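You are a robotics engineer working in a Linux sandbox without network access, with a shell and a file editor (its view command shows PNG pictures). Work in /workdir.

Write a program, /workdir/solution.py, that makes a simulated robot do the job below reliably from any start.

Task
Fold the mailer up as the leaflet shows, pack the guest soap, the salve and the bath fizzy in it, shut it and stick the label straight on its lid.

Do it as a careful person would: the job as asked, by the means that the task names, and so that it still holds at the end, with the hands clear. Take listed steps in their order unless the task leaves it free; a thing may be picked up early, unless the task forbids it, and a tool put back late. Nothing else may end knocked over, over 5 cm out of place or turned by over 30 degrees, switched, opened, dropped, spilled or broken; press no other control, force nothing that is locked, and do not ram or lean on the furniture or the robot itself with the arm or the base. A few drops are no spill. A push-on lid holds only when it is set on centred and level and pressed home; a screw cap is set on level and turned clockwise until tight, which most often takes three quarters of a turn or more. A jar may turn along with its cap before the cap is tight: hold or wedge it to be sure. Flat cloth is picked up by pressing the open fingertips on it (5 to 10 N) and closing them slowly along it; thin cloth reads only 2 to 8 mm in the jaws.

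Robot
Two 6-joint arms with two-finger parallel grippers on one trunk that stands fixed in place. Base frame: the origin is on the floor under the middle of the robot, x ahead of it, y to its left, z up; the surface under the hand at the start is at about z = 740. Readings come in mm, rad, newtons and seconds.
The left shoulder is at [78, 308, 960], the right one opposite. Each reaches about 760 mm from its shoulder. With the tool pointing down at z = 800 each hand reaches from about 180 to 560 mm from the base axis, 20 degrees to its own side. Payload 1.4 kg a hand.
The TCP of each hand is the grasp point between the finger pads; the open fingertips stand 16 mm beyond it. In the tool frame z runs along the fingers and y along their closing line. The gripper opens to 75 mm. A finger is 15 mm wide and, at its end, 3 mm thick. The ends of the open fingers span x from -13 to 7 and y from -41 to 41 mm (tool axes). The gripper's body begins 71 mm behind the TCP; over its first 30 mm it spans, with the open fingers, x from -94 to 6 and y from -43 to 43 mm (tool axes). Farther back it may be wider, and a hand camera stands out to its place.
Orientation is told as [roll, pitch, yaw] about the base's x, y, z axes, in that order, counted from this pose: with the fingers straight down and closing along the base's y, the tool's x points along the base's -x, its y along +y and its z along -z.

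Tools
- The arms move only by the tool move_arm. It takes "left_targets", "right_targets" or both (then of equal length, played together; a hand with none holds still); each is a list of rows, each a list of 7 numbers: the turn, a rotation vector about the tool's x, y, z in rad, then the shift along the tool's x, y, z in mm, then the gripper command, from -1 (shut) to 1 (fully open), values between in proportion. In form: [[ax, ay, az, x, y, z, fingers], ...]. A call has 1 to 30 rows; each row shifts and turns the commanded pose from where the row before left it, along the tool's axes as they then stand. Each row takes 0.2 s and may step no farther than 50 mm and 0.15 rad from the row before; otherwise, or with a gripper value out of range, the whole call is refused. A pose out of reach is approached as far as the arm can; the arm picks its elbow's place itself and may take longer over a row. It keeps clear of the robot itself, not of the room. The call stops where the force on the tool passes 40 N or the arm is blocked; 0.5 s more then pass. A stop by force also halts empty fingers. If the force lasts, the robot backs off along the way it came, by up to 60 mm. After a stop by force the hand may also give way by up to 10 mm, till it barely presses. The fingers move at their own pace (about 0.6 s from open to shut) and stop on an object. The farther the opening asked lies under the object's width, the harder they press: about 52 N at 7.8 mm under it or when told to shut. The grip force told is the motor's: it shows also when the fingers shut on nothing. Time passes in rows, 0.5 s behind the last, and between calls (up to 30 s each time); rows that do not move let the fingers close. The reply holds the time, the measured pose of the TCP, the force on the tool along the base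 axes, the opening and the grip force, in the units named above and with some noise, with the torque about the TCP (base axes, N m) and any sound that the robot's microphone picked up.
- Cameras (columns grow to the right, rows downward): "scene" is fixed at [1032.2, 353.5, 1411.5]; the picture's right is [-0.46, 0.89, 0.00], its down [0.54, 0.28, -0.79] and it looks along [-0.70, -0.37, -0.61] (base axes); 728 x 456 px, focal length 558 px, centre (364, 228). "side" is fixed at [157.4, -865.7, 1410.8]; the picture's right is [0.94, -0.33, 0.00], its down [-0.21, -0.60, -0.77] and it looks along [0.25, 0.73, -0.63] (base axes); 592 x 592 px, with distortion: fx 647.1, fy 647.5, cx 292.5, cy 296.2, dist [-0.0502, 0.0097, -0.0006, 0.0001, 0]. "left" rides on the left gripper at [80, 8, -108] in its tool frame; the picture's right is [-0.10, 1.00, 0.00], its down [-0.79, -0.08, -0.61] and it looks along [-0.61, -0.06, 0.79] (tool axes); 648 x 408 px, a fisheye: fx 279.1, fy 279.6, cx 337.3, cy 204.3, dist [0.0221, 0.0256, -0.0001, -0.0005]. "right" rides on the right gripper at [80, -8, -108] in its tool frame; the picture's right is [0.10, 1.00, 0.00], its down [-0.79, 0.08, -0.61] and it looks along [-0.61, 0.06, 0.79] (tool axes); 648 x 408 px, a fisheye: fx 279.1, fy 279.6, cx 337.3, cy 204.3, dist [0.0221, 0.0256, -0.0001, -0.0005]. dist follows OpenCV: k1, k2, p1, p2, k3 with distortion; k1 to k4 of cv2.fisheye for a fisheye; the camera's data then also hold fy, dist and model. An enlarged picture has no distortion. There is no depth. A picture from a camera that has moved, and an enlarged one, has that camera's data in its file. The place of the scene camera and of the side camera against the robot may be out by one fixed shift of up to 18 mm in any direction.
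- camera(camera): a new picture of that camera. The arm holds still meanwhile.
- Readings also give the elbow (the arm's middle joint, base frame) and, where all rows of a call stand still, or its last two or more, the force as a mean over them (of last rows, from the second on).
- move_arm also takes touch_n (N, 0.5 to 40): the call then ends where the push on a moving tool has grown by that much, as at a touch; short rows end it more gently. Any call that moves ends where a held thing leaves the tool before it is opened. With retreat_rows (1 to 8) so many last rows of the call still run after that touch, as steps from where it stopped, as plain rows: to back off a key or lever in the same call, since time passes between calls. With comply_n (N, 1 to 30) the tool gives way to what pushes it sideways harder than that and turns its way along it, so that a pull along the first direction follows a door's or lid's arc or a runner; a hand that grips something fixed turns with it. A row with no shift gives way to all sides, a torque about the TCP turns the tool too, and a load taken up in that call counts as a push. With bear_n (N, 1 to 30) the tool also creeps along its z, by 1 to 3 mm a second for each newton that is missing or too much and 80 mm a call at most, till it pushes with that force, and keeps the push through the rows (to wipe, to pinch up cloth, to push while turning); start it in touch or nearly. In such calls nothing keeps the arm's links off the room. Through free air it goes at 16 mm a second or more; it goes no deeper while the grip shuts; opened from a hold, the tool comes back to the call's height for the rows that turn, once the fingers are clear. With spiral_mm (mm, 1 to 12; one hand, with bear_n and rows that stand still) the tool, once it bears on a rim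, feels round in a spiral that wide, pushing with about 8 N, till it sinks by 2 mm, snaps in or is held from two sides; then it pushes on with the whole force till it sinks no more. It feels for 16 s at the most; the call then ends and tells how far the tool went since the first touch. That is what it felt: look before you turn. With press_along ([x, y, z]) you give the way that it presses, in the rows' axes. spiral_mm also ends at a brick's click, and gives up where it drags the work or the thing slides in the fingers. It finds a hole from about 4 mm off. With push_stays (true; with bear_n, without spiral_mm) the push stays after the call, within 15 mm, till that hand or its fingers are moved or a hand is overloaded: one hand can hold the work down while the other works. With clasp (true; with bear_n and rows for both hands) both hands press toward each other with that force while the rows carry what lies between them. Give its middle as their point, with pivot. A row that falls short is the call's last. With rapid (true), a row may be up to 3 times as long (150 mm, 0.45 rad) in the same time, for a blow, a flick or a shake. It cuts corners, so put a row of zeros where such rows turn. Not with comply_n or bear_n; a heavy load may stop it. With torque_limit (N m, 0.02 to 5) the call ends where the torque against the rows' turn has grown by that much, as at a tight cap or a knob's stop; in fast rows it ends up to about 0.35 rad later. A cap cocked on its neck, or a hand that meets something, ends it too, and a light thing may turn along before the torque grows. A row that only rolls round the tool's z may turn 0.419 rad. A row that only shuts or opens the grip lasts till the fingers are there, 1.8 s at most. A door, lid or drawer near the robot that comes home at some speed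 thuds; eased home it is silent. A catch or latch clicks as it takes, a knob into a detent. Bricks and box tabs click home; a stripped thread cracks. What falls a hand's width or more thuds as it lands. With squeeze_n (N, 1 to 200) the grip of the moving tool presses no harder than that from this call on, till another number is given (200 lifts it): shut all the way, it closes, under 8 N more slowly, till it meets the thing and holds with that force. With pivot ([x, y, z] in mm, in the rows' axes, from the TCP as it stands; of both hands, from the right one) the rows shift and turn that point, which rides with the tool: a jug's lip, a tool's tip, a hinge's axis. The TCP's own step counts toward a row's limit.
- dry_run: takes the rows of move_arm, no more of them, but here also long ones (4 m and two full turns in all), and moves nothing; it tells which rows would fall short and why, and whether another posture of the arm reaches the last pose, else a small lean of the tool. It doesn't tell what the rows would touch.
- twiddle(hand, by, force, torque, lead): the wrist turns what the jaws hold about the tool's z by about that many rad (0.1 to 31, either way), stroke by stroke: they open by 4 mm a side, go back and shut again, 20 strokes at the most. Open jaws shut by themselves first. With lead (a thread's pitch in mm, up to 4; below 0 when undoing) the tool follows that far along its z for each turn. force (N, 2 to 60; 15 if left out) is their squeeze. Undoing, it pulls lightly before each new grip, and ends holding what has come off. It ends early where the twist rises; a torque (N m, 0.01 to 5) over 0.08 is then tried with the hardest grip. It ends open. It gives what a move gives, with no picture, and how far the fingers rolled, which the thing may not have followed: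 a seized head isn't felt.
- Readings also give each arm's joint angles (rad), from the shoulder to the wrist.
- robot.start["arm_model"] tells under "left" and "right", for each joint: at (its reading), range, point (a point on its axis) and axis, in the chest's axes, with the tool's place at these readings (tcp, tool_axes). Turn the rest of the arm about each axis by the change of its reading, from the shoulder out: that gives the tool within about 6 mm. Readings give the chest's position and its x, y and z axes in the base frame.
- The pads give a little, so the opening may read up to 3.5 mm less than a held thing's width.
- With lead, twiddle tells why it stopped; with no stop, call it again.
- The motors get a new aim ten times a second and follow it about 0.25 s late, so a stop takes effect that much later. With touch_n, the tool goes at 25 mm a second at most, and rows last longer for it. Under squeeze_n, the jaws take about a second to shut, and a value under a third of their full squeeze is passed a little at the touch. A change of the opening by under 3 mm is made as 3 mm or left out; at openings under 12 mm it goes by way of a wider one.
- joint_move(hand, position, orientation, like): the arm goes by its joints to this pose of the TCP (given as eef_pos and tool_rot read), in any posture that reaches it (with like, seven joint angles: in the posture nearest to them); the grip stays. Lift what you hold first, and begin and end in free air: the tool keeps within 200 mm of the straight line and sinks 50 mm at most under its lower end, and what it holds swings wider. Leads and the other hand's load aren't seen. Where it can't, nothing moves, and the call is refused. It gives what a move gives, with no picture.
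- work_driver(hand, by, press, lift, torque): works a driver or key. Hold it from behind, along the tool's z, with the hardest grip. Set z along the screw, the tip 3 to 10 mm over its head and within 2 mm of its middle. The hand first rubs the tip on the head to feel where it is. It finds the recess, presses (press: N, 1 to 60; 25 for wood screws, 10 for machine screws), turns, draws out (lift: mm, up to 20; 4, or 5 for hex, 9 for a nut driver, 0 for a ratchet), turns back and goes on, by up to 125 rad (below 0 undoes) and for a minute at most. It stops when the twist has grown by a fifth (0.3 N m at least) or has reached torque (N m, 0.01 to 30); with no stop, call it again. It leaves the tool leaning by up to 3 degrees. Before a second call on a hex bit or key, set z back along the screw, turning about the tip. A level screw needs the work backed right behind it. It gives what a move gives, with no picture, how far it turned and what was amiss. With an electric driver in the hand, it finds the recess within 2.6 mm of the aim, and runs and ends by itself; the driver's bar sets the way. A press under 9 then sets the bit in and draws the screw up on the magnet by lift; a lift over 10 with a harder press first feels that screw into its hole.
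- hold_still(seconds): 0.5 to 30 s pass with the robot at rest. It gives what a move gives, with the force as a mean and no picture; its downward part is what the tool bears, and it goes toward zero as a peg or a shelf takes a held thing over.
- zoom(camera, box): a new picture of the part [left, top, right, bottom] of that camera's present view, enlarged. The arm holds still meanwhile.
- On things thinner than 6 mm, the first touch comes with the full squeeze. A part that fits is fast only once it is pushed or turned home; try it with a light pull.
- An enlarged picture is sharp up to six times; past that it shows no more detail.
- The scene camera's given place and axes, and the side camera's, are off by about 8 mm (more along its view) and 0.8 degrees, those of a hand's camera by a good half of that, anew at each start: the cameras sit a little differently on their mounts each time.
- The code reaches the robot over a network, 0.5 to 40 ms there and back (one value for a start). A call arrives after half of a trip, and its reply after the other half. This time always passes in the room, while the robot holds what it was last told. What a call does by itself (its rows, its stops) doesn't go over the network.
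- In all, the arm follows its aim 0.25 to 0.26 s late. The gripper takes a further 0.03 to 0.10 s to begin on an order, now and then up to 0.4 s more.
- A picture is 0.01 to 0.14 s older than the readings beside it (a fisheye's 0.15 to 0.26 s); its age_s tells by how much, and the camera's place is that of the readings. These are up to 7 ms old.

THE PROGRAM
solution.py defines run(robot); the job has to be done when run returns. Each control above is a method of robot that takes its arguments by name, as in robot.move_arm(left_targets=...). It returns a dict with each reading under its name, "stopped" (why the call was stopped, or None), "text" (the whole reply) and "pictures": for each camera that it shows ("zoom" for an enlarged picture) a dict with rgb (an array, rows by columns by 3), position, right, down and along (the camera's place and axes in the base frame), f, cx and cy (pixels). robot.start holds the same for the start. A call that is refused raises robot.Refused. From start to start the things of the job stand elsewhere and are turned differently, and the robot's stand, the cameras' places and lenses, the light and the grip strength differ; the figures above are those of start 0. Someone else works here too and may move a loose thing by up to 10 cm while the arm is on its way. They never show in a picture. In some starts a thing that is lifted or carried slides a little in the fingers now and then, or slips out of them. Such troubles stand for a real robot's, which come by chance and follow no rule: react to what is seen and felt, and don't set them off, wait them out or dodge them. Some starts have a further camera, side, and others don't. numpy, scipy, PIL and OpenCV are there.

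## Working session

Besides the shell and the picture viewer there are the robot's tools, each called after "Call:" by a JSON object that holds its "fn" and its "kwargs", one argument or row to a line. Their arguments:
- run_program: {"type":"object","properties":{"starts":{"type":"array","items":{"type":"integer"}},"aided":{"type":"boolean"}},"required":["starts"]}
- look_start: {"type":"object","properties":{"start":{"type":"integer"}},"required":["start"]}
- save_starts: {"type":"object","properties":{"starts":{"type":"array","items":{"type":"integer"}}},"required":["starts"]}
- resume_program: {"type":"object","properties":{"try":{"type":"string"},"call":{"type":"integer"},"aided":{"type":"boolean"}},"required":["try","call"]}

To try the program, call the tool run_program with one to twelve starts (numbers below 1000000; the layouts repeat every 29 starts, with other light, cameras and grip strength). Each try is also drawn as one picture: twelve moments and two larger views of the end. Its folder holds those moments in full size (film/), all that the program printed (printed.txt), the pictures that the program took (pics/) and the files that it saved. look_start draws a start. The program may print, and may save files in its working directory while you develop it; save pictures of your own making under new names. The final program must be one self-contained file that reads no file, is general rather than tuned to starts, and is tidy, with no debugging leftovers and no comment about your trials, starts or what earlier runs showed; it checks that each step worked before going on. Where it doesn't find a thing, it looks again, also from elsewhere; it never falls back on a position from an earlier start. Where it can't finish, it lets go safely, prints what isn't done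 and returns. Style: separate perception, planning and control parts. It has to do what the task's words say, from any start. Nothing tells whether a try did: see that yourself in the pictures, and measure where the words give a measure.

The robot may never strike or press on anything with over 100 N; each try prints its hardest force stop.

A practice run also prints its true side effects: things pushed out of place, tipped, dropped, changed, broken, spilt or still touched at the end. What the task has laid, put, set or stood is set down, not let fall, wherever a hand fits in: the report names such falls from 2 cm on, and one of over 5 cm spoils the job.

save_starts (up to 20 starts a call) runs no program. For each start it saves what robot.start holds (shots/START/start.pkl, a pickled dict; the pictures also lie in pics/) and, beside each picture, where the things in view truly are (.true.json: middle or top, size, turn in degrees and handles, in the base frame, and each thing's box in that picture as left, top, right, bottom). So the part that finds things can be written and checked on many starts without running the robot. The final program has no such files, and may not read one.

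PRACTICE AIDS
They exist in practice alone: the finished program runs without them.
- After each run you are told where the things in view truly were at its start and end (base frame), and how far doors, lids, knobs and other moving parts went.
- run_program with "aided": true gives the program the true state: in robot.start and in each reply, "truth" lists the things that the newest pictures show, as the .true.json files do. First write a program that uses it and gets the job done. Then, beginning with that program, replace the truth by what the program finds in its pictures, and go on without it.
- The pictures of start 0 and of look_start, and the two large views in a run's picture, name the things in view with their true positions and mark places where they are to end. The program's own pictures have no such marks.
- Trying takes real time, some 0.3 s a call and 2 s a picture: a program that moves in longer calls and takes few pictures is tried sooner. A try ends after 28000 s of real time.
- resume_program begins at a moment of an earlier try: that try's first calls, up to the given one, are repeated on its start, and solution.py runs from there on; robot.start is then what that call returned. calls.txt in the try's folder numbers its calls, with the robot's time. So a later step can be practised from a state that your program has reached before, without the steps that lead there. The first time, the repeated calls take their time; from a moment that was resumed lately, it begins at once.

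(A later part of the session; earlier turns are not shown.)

View /workdir/runs/117_start181/film.png

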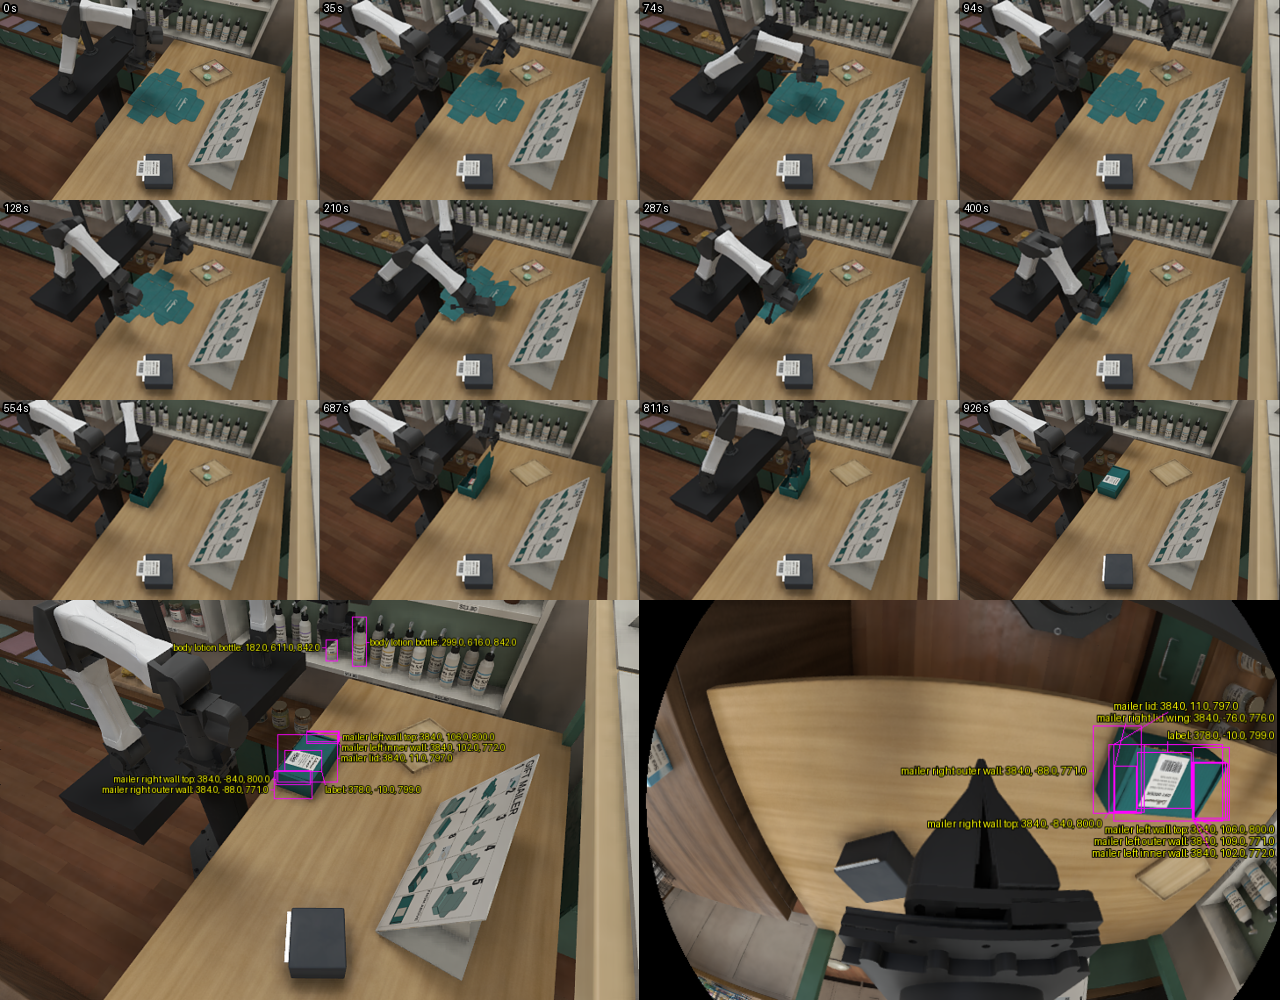

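```bash
cd /workdir; sed -n '/^def find_leaflet/,$p' src/32_things.py; sed -n '/def set_leaflet/,/def set_feeder/p' src/42_room.py; ls tmp/*.py | xargs grep -l -i "above\|leaf" | tr '\n' ' '
```

```text
def find_leaflet(views, blank):
    """The frame at the foot of the white board that stands behind the blank."""
    middle = (apply(blank, PANELS["tuck"].samples)[:, 0].max() + 280, blank[1, 3])
    return find_shape(views, ("white pale grey", "wood"), lambda points: box_distance(points, (0, 15), (205, 15)),
                      0, range(-110, -69, 2), lambda points: box_distance(points[..., :2], middle, (300, 250)) < 0)


    def set_leaflet(self, foot):
        board = foot @ turn_about((0, 0, 0), RIGHTWARD, -20)
        self.blocks |= {"leaflet": (board, (0, 200, 0), (245, 200, 400)), "behind": (board, (0, 320, 0), (900, 200, 400))}

    def set_limit(self, y):
        self.blocks["beyond"] = (on_table(0, y + 500, 0), 0, (2000, 500, 2000))

    def furnish(self, label, goods):
        """The label lies on its feeder, and the goods on a tray beyond which the arms don't go."""
        soap, salve, fizzy = (goods[name][:2, 3] for name in GOODS)
        tray = on_table(*(0.4 * soap + 0.3 * salve + 0.3 * fizzy), np.degrees(np.arctan2(*(soap - fizzy)[::-1])) - 106)
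        del self.blocks["unexplored"]
        self.blocks["tray"] = (tray, 0, (85, 110, 15))
        self.set_limit(max(410, *apply(tray, [(*corner, 0) for corner in rectangle(85, 110)])[:, 1] + 20))
        self.set_feeder(label)

    def set_feeder(self, label):
tmp/c2.py tmp/c3.py tmp/d1.py tmp/dev_old.py tmp/h3.py tmp/lay.py tmp/lib_old.py tmp/mc.py tmp/p7.py tmp/pl3.py tmp/solution_117.py tmp/v5.py tmp/v7.py 
```

```bash
cd /workdir && cat > tmp/b2.py <<'E'
from vw import *
ims=[]
for r in ('109_start116','109_start121','110_start130','116_start78','116_start79','116_start80','116_start81','116_start82','116_start112','116_start113','116_start114','116_start115'):
    j=ck(f'runs/{r}/ck_place_blank.pkl'); B=j.room.blocks['leaflet'][0]
    xs,zs=np.meshgrid(np.arange(0,240,.8),np.arange(150,-10,-.8)); P=apply(B,np.stack([xs,0*xs,zs],-1)); best=(0,None)
    with open(f'runs/{r}/views.pkl','rb') as f:
        while True:
            try: x=pickle.load(f)
            except EOFError: break
            if x['cam']!='right' or x['tag'] not in('survey','search','check_label','fetch_label','peel_label','place_blank'): continue
            v=View.__new__(View); v.__dict__.update(x); c=v.pixels(P[[0,0,-1,-1],[0,-1,-1,0]])
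            if v.shows(c).all():
                a=cv2.contourArea(c.astype(np.float32))
                if a>best[0]:
                    v=decode([x])['right']; im=sample(v.rgb,v.pixels(P)); a*=(im[...,2]>70).mean()**6
                    if a>best[0]: best=(a,im)
    ims.append(best[1]*230/np.percentile(best[1],95))
montage(ims,4,300)
E
./py tmp/b2.py
```

```text
(no output)
```

View /workdir/tmp/m.png

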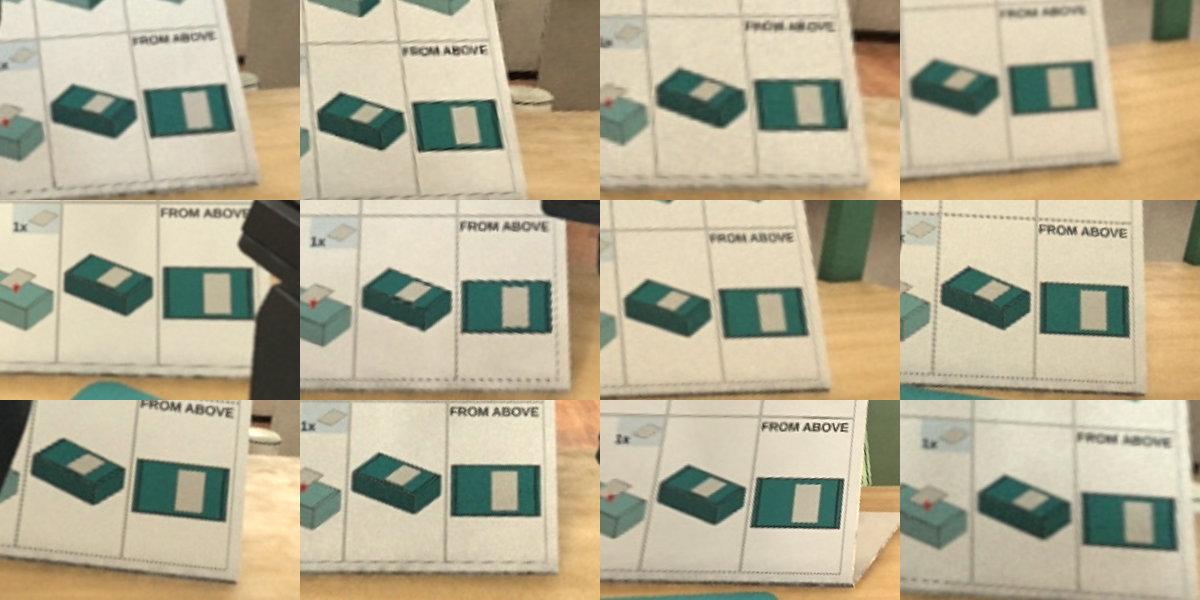

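```bash
cd /workdir && cat > tmp/b3.py <<'E'
from vw import *
import sys
for d in sorted(glob.glob('runs/*/views.pkl')):
    if not sys.argv[1]<=d[5:8]<=sys.argv[2]: continue
    last={}; out=[]
    with open(d,'rb') as f:
        while True:
            try: x=pickle.load(f)
            except Exception: break
            for t in x['truth']:
                if t['name'] in('gift order tray','label feeder') or 'leaflet' in t['name'] or 'bottle' in t['name'] and 0:
                    p=np.array([*t['centre'][:2],t['yaw']]); o=last.setdefault(t['name'],[p,x['tag'],x['n']])
                    if np.abs(p-o[0]).max()>6: out.append(f"{t['name'][-6:]} {o[1]}{o[2]}>{x['tag']}{x['n']} {(p-o[0]).round()}"); o[0]=p
                    o[1:]=x['tag'],x['n']
    if out: s=d.split('/')[1]; print(s,'L',int(s[9:])%29,*out[:3])
E
./py tmp/b3.py 100 116
```

```text
100_start73 L 15 r tray place_blank95>pick368 [-11.  24. -10.]
103_start66 L 8 eaflet raise_walls178>raise_walls198 [12.  2. -1.]
107_start102 L 15 r tray place_blank95>pick374 [-12.  22. -10.]
107_start106 L 19 r tray place_blank98>pick347 [ 1. 14. -4.]
107_start92 L 5 r tray place_blank98>pick346 [-3.  8. -3.]
110_start135 L 19 r tray place_blank98>pick350 [ 0. 12. -3.]
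111_start131 L 15 r tray place_blank95>337 [-9. 21. -9.]
111_start135 L 19 r tray 173>pick460 [ 0. 20. -8.]
112_start131 L 15 r tray place_blank95>297 [-9. 15. -7.]
113_start51 L 22 r tray place_blank92>pick344 [ 2. 12.  1.]
113_start52 L 23 eaflet search743>peel_label749 [-15.  82. -11.]
113_start83 L 25 r tray 274>418 [-1.  7.  0.]
```

```bash
cd /workdir && python - <<'E'
import cv2,glob,numpy as np
rows=[]
for s in (176,178):
    F=sorted(glob.glob(f'runs/117_start{s}/film/*.png'))[3:10]; print([f.split('/')[-1] for f in F]); I=[cv2.imread(f) for f in F]; h,w=I[0].shape[:2]
    rows.append(np.hstack([cv2.resize(i[int(.15*h):int(.8*h),int(.35*w):int(.85*w)],(270,220)) for i in I]))
cv2.imwrite('tmp/m.png',np.vstack(rows)); print(h,w)
E
cat src/48_places.py
```

```text
['03_96s.png', '04_143s.png', '05_202s.png', '06_354s.png', '07_490s.png', '08_638s.png', '09_749s.png']
['03_96s.png', '04_145s.png', '05_219s.png', '06_297s.png', '07_416s.png', '08_564s.png', '09_703s.png']
400 640
def make_stages():
    """For each stage of the work: the mailer's shape, how much table it needs before its middle, and key waypoints."""
    def ends(*strokes):
        return [step for stroke in strokes for step in stroke[:2] + stroke[:1:-2]]

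    walls = {"front": 87, "back": 87} | {f"{hand} {wall} ear": 90 for hand in HANDS for wall in ("front", "back")}
    sides = [walls | {f"{hand} {part}": 90 for hand in hands for part in ("outer", "top", "inner")}
             for hands in (["right"], HANDS)]
    wing = scoop_wing() + ends(raise_wing(), leave_wing(), roll_wing(), pressing_side(0))
    flap = ends(*fold_ear("lid", 89, 160), clamp_tuck(), square_flap(91))
    return {
        "flat": ({}, 46, {"left": pin_down((30, 172), -45, (24, -24)),
                          "right": ends(brace_flap(), scoop_flap(), swing_lid((0, 55, 6), (82, 36, 6)))}),
        "walls": ({"back": 32}, 75, {"left": catch_front_wall() + [anchor_front_wall(104)],
                                     "right": [holding_flap(47, 33, 8), holding_flap(22, 60, 8)]
                                     + ends(swing_lid((56, 32, 50), (108, -7, 50)), leave_flap((84, 0, 50)))}),
        "first ear": ({"front": 87, "back": 50}, 75, {"left": [holding_front(90)], "right": ends(*fold_ear("front", 87, 142))}),
        "ears": ({"front": 87, "back": 50}, 75,
                 {"left": ends([holding_front(90)], *fold_ear("front", 87, 115), *fold_ear("back", 87, 115), take_ears()),
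                  "right": ends(*fold_ear("back", 52, 142), stand_back_wall(52))}),
        "right side": (walls, 65, {"left": take_ears(), "right": wing}),
        "left side": (sides[0], 65, {"left": wing, "right": [holding_side()]}),
        "packing": (sides[1], 65, {"left": [setting_down(*spot).but((0, 0, up)) for up in (0, 80)
                                            for spot in ((0, 33), (52, 10), (-52, 24))] + pressing_side(0),
                                   "right": [holding_side()]}),
        "lid": (sides[1], 75, {"left": flap,
                               "right": flap + [holding_tuck(0, 80, 35)] + ends(roll_tuck()) + lower_lid()[2:6]}),
    }


STAGES = make_stages()


def room_for(room, stage, box):
    """The room (mm) that the mailer and the arms have at each key moment of a stage."""
    angles, footing, strokes = STAGES[stage]
    mailer = mailer_balls(box, angles)
    spaces = [1.5 * room.clearance(mailer[:, :3]).min(), 2 * (box[0, 3] - room.table_edge - footing) + 20]
    for hand, stroke in strokes.items():
        for step in for_hand(hand, stroke):
            spaces.append(room.margin(hand, box @ step.pose, step.opening))
            if stage == "packing":   # the wrist has to get down past the upright lid
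                spaces.append(14 + 2 * gap_between(arm_balls(hand, joint_angles(hand, box @ step.pose)), mailer))
    return np.array(spaces)


def plan_place(room, box, stage, *later):
    """The place near the present one that suits a stage of the work, and if it can, later ones."""
    def want(stage, place):
        return np.linalg.norm(np.maximum(26 - room_for(room, stage, on_table(*place)), 0), 4)

    def cost(place, later=later):
        return (want(stage, place) ** 2 + sum(min(want(name, place), 30) for name in later) + (place[2] + 90) ** 2 / 10
                + np.linalg.norm(place - place_of(box)) / 6 + np.linalg.norm(place[:2] - (360, -40)) / 10)

    grid = itertools.product(range(230, 511, 35), range(-200, 51, 25), (-102, -90, -78))
    start = min(map(np.array, grid), key=lambda place: cost(place, ()))
    simplex = np.vstack([start, start + np.diag([20, 20, 4])])
    return on_table(*minimize(cost, start, method="Nelder-Mead",
                              options={"initial_simplex": simplex, "xatol": 2, "fatol": 2, "maxfev": 90}).x)


def step_towards(room, box, goal):
    """Where one drag can take the flat blank on its way to a goal, without pushing anything."""
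    def merit(change):
        gap = min(room.clearance(apply(on_table(*start + share * change), points)).min() for share in (0.5, 1))
        return 10 * min(gap, 12) - np.linalg.norm((change - way) * (1, 1, 3))

    start, points = place_of(box), mailer_points({})
    way = place_of(goal) - start
    way /= max(1, (np.hypot(*way[:2]) + 1.3 * abs(way[2])) / 75)
    return on_table(*start + climb(merit, way, (8, 8, 3), 1))
```

View /workdir/tmp/m.png

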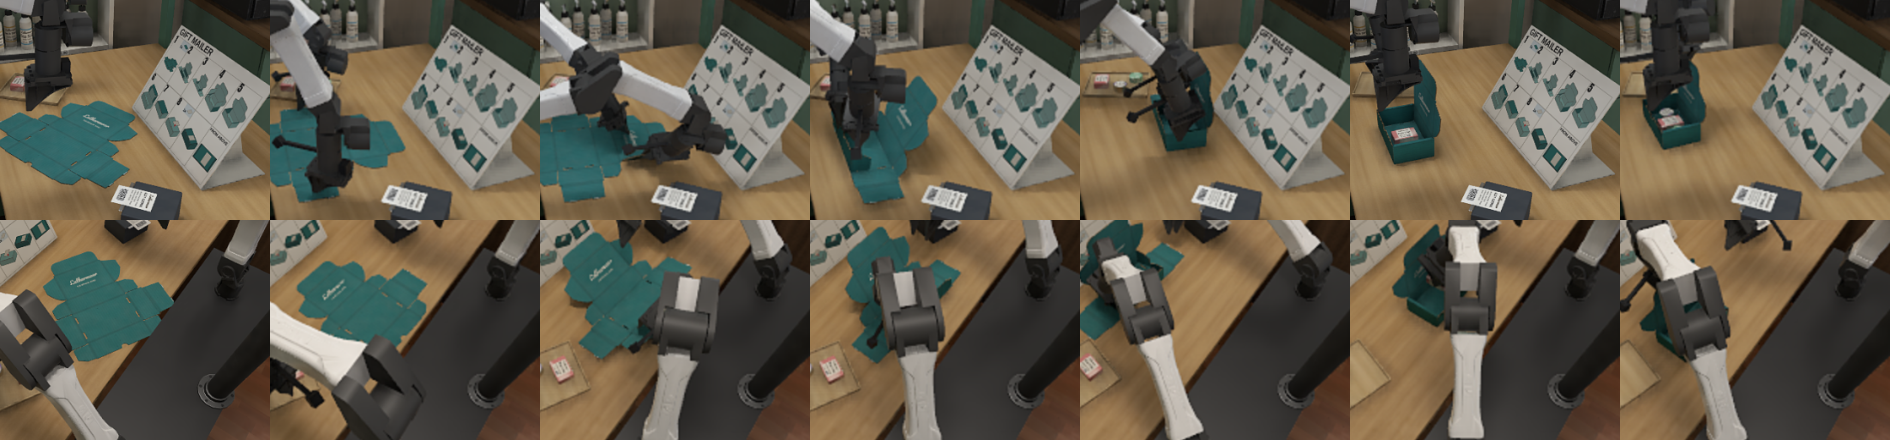

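```bash
cd /workdir && wc -l src/*.py && diff solution.py tmp/solution_117.py && echo same
```

```text
   120 src/00_head.py
    74 src/10_mailer.py
   176 src/20_arm.py
   220 src/30_view.py
   132 src/32_things.py
   130 src/34_folded.py
    82 src/40_plan.py
   150 src/42_room.py
   384 src/45_folds.py
    62 src/46_goods.py
    78 src/47_pack.py
    74 src/48_places.py
   144 src/50_control.py
   184 src/55_worker.py
   626 src/60_job.py
  2636 total
same
```

```bash
cd /workdir && cat src/48_places.py src/55_worker.py
```

```text
def make_stages():
    """For each stage of the work: the mailer's shape, how much table it needs before its middle, and key waypoints."""
    def ends(*strokes):
        return [step for stroke in strokes for step in stroke[:2] + stroke[:1:-2]]

    walls = {"front": 87, "back": 87} | {f"{hand} {wall} ear": 90 for hand in HANDS for wall in ("front", "back")}
    sides = [walls | {f"{hand} {part}": 90 for hand in hands for part in ("outer", "top", "inner")}
             for hands in (["right"], HANDS)]
    wing = scoop_wing() + ends(raise_wing(), leave_wing(), roll_wing(), pressing_side(0))
    flap = ends(*fold_ear("lid", 89, 160), clamp_tuck(), square_flap(91))
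    return {
        "flat": ({}, 46, {"left": pin_down((30, 172), -45, (24, -24)),
                          "right": ends(brace_flap(), scoop_flap(), swing_lid((0, 55, 6), (82, 36, 6)))}),
        "walls": ({"back": 32}, 75, {"left": catch_front_wall() + [anchor_front_wall(104)],
                                     "right": [holding_flap(47, 33, 8), holding_flap(22, 60, 8)]
                                     + ends(swing_lid((56, 32, 50), (108, -7, 50)), leave_flap((84, 0, 50)))}),
        "first ear": ({"front": 87, "back": 50}, 75, {"left": [holding_front(90)], "right": ends(*fold_ear("front", 87, 142))}),
        "ears": ({"front": 87, "back": 50}, 75,
                 {"left": ends([holding_front(90)], *fold_ear("front", 87, 115), *fold_ear("back", 87, 115), take_ears()),
                  "right": ends(*fold_ear("back", 52, 142), stand_back_wall(52))}),
        "right side": (walls, 65, {"left": take_ears(), "right": wing}),
        "left side": (sides[0], 65, {"left": wing, "right": [holding_side()]}),
        "packing": (sides[1], 65, {"left": [setting_down(*spot).but((0, 0, up)) for up in (0, 80)
                                            for spot in ((0, 33), (52, 10), (-52, 24))] + pressing_side(0),
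                                   "right": [holding_side()]}),
        "lid": (sides[1], 75, {"left": flap,
                               "right": flap + [holding_tuck(0, 80, 35)] + ends(roll_tuck()) + lower_lid()[2:6]}),
    }


STAGES = make_stages()


def room_for(room, stage, box):
    """The room (mm) that the mailer and the arms have at each key moment of a stage."""
    angles, footing, strokes = STAGES[stage]
    mailer = mailer_balls(box, angles)
    spaces = [1.5 * room.clearance(mailer[:, :3]).min(), 2 * (box[0, 3] - room.table_edge - footing) + 20]
    for hand, stroke in strokes.items():
        for step in for_hand(hand, stroke):
            spaces.append(room.margin(hand, box @ step.pose, step.opening))
            if stage == "packing":   # the wrist has to get down past the upright lid
                spaces.append(14 + 2 * gap_between(arm_balls(hand, joint_angles(hand, box @ step.pose)), mailer))
    return np.array(spaces)


def plan_place(room, box, stage, *later):
    """The place near the present one that suits a stage of the work, and if it can, later ones."""
    def want(stage, place):
        return np.linalg.norm(np.maximum(26 - room_for(room, stage, on_table(*place)), 0), 4)

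    def cost(place, later=later):
        return (want(stage, place) ** 2 + sum(min(want(name, place), 30) for name in later) + (place[2] + 90) ** 2 / 10
                + np.linalg.norm(place - place_of(box)) / 6 + np.linalg.norm(place[:2] - (360, -40)) / 10)

    grid = itertools.product(range(230, 511, 35), range(-200, 51, 25), (-102, -90, -78))
    start = min(map(np.array, grid), key=lambda place: cost(place, ()))
    simplex = np.vstack([start, start + np.diag([20, 20, 4])])
    return on_table(*minimize(cost, start, method="Nelder-Mead",
                              options={"initial_simplex": simplex, "xatol": 2, "fatol": 2, "maxfev": 90}).x)


def step_towards(room, box, goal):
    """Where one drag can take the flat blank on its way to a goal, without pushing anything."""
    def merit(change):
        gap = min(room.clearance(apply(on_table(*start + share * change), points)).min() for share in (0.5, 1))
        return 10 * min(gap, 12) - np.linalg.norm((change - way) * (1, 1, 3))

    start, points = place_of(box), mailer_points({})
    way = place_of(goal) - start
    way /= max(1, (np.hypot(*way[:2]) + 1.3 * abs(way[2])) / 75)
    return on_table(*start + climb(merit, way, (8, 8, 3), 1))


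class Worker:
    """Plays strokes on the mailer, and keeps track of where it lies and how far it is folded."""

    def __init__(self, robot):
        self.rig = Rig(robot)
        self.room = Room()
        self.box = on_table(0, 0, 0)
        self.angles = dict.fromkeys(CREASES, 0.0)
        self.last = {}
        self.tried = 0

    def look(self, camera):
        self.rig.wait()
        return self.rig.look(camera)

    def mailer_views(self):
        self.rig.wait()
        points = apply(self.box, 1.25 * mailer_points(self.angles))
        return {camera: self.rig.look(camera, None if camera in HANDS else points) for camera in self.rig.lenses}

    def observe(self, hand=None, *creases):
        """Measure where the mailer lies, where this hand is beside it, and how these creases stand."""
        for attempt in attempts("the mailer doesn't look as it should", 4):
            fit = MailerFit(self.mailer_views(), self.box, self.angles, creases)
            fit.cover(wide=attempt > 0)
            fit.sharpen()
            box, angles = fit.state(fit.x)
            nearby = separation(box, self.box)[0] < 35
            self.rebase(box)
            if nearby and fit.fits():
                break
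        self.angles |= {name: angles[name] for name in creases}
        if hand:
            self.rig.models[hand].correct(self.rig.read(hand), fit.hand_error(hand, self.rig.tip(hand)))

    def rebase(self, box):
        """The box is found to be here; what the hands were last told stays the same in the room."""
        change = inverse(box) @ self.box
        for hand, step in self.last.items():
            self.last[hand] = for_hand(hand, placed(change, for_hand(hand, [step])))[0]
        self.box = box

    def obstacles(self, hand):
        other = OTHER[hand]
        return np.vstack([self.room.in_the_way(other, self.rig.tip(other), self.rig.gap(other)),
                          mailer_balls(self.box, self.angles)])

    def travel(self, goals, opening=0.0, speed=230, **options):
        """Take hands through free air to these poses; one that is held up sets out anew, with a wider berth."""
        for hand, goal in goals.items():
            require(self.room.free(hand, arm_balls(hand, joint_angles(hand, goal))) > -25, "an arm has no room for its work")
        for attempt in attempts("an arm's way is blocked"):
            routes = {hand: self.room.route(hand, self.rig.aim(hand), goal, max(opening, self.rig.gap(hand)),
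                                            self.obstacles(hand), 1 + 2 * attempt) for hand, goal in goals.items()}
            paths = {hand: [(tip, self.rig.opening[hand] if 2 * index + 1 < len(route) else opening)
                            for index, tip in enumerate(route)] for hand, route in routes.items()}
            with contextlib.suppress(Blocked):
                return self.rig.move(paths, speed, **options)

    def rest(self, *hands):
        self.travel({hand: rest_pose(hand) for hand in hands or HANDS})

    def path(self, hand, stroke):
        return [(pushing(hand, self.box @ step.pose, self.box[:3, :3] @ step.force), step.opening)
                for step in for_hand(hand, stroke)]

    def here(self, hand):
        """The waypoint at which a hand has come to rest."""
        step = Waypoint((0, 0, 0), 0, opening=self.rig.opening[hand])
        return for_hand(hand, [step.but(pose=inverse(self.box) @ self.rig.tip(hand))])[0]

    def go_both(self, strokes, speed=50, **options):
        self.last.update({hand: stroke[-1] for hand, stroke in strokes.items()})
        self.rig.move({hand: self.path(hand, stroke) for hand, stroke in strokes.items()}, speed, **options)

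    def go(self, hand, stroke, speed=50, **options):
        self.go_both({hand: stroke}, speed, **options)

    def approach(self, hand, step):
        self.travel({hand: self.path(hand, [step])[0][0]}, step.opening, squeeze_n=200)

    def line_up(self, hand, step, *creases):
        """Travel to a waypoint and look at the mailer from there, till it is found where it was expected."""
        for _ in attempts("the mailer doesn't stay in its place"):
            self.approach(hand, step)
            expected = self.box
            self.observe(hand, *creases)
            if np.dot(separation(expected, self.box), (1, 150)) < 20:
                break

    def do(self, hand, stroke, speed=50, **options):
        self.line_up(hand, stroke[0])
        self.go(hand, stroke, speed, **options)

    def held_off(self, hand, direction):
        """By how much (mm) something keeps a hand from its last waypoint, in this direction."""
        self.rig.wait()
        return (self.here(hand).pose - self.last[hand].pose)[:3, 3] @ direction

    def withdraw(self, hand, *shifts):
        self.go(hand, [self.last[hand].but(shift, force=np.zeros(3)) for shift in shifts], 120)

    def let_go(self, hand, opening=45, back=0, up=75):
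        apart = self.here(hand).but((0, 0, 4), opening=opening)
        self.go(hand, [apart] * 3 + [apart.but((0, 0, up), back)], 100)

    def stand_clear(self):
        """Both hands let go of what they hold and draw back, as far as they can."""
        for hand in sorted(HANDS, key=lambda hand: -self.rig.tip(hand)[2, 3]):
            gap = self.rig.gap(hand)
            with contextlib.suppress(Failure):
                self.let_go(hand, min(gap + 24, 62) if gap > 1 else 0, 50, 25)
        for hand in HANDS:
            with contextlib.suppress(Failure):
                self.rest(hand)

    def work_through(self, steps, creases, tries=3):
        """Take these steps; after a mishap these creases are measured, and the steps are begun anew."""
        for tried in range(tries):
            self.tried = tried
            try:
                if tried:
                    self.angles |= {"pitch": 0, "roll": 0}
                    self.observe(None, *creases)
                for step in steps:
                    step(self)
                return
            except Failure:
                self.stand_clear()
                if tried == tries - 1:
                    raise

    def holds(self, hand, thickness=CARD, tolerance=2.0):
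        self.rig.wait()
        return abs(self.rig.gap(hand) - thickness) < tolerance

    @contextlib.contextmanager
    def pinned(self, hand, spots, stroke, *folds, against=(0, 0)):
        """This hand holds the mailer down, out of the way of the other's stroke and of these folds."""
        other = OTHER[hand]
        obstacles = np.vstack([mailer_balls(self.box, self.angles | fold) for fold in ({}, *folds)]
                              + [self.room.in_the_way(other, self.box @ step.pose, step.opening)
                                 for step in for_hand(other, stroke)])
        pin = plan_pin(self.room, hand, self.box, spots, obstacles[obstacles[:, 2] > TABLE_Z + 5], against)
        self.approach(hand, pin[0])
        self.go(hand, pin, 80)
        yield
        self.withdraw(hand, (0, 0, 6), (0, 0, 70))

    def drag(self, strokes):
        """Both hands slide the mailer over the table."""
        self.travel({hand: self.path(hand, stroke)[0][0] for hand, stroke in strokes.items()})
        self.go_both({hand: stroke[1:2] for hand, stroke in strokes.items()}, 100)
        with contextlib.suppress(Blocked):
            self.go_both({hand: stroke[2:-2] for hand, stroke in strokes.items()}, 30)
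        self.lift_off()

    def lift_off(self):
        """The hands stop pulling before they stop pressing, or they would flick the card away."""
        self.rig.wait()
        spots = {hand: self.here(hand) for hand in HANDS}
        self.go_both({hand: [spot.but(force=newtons * DOWN) for newtons in (8, 8, 5, 2, 0)] + [spot.but((0, 0, 6))]
                      for hand, spot in spots.items()}, 20)
        self.go_both({hand: [spot.but((0, 0, 80))] for hand, spot in spots.items()}, 120)

    def better_place(self, *stages):
        """Where the mailer has more room for the first of these stages; None if it does well where it is."""
        present = room_for(self.room, stages[0], self.box).min()
        if present < 20:
            goal = plan_place(self.room, self.box, *stages)
            if room_for(self.room, stages[0], goal).min() > present + 3:
                return goal
        return None

    def carry(self, hand, goal, lift=5):
        """The hand that holds the mailer takes it to this place, if one is given."""
        if goal is not None:
            held = self.last[hand]
            lifted = held.but((0, 0, lift), force=np.zeros(3))
            self.go(hand, [lifted])
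            self.box = goal
            self.go(hand, [lifted, held])
```

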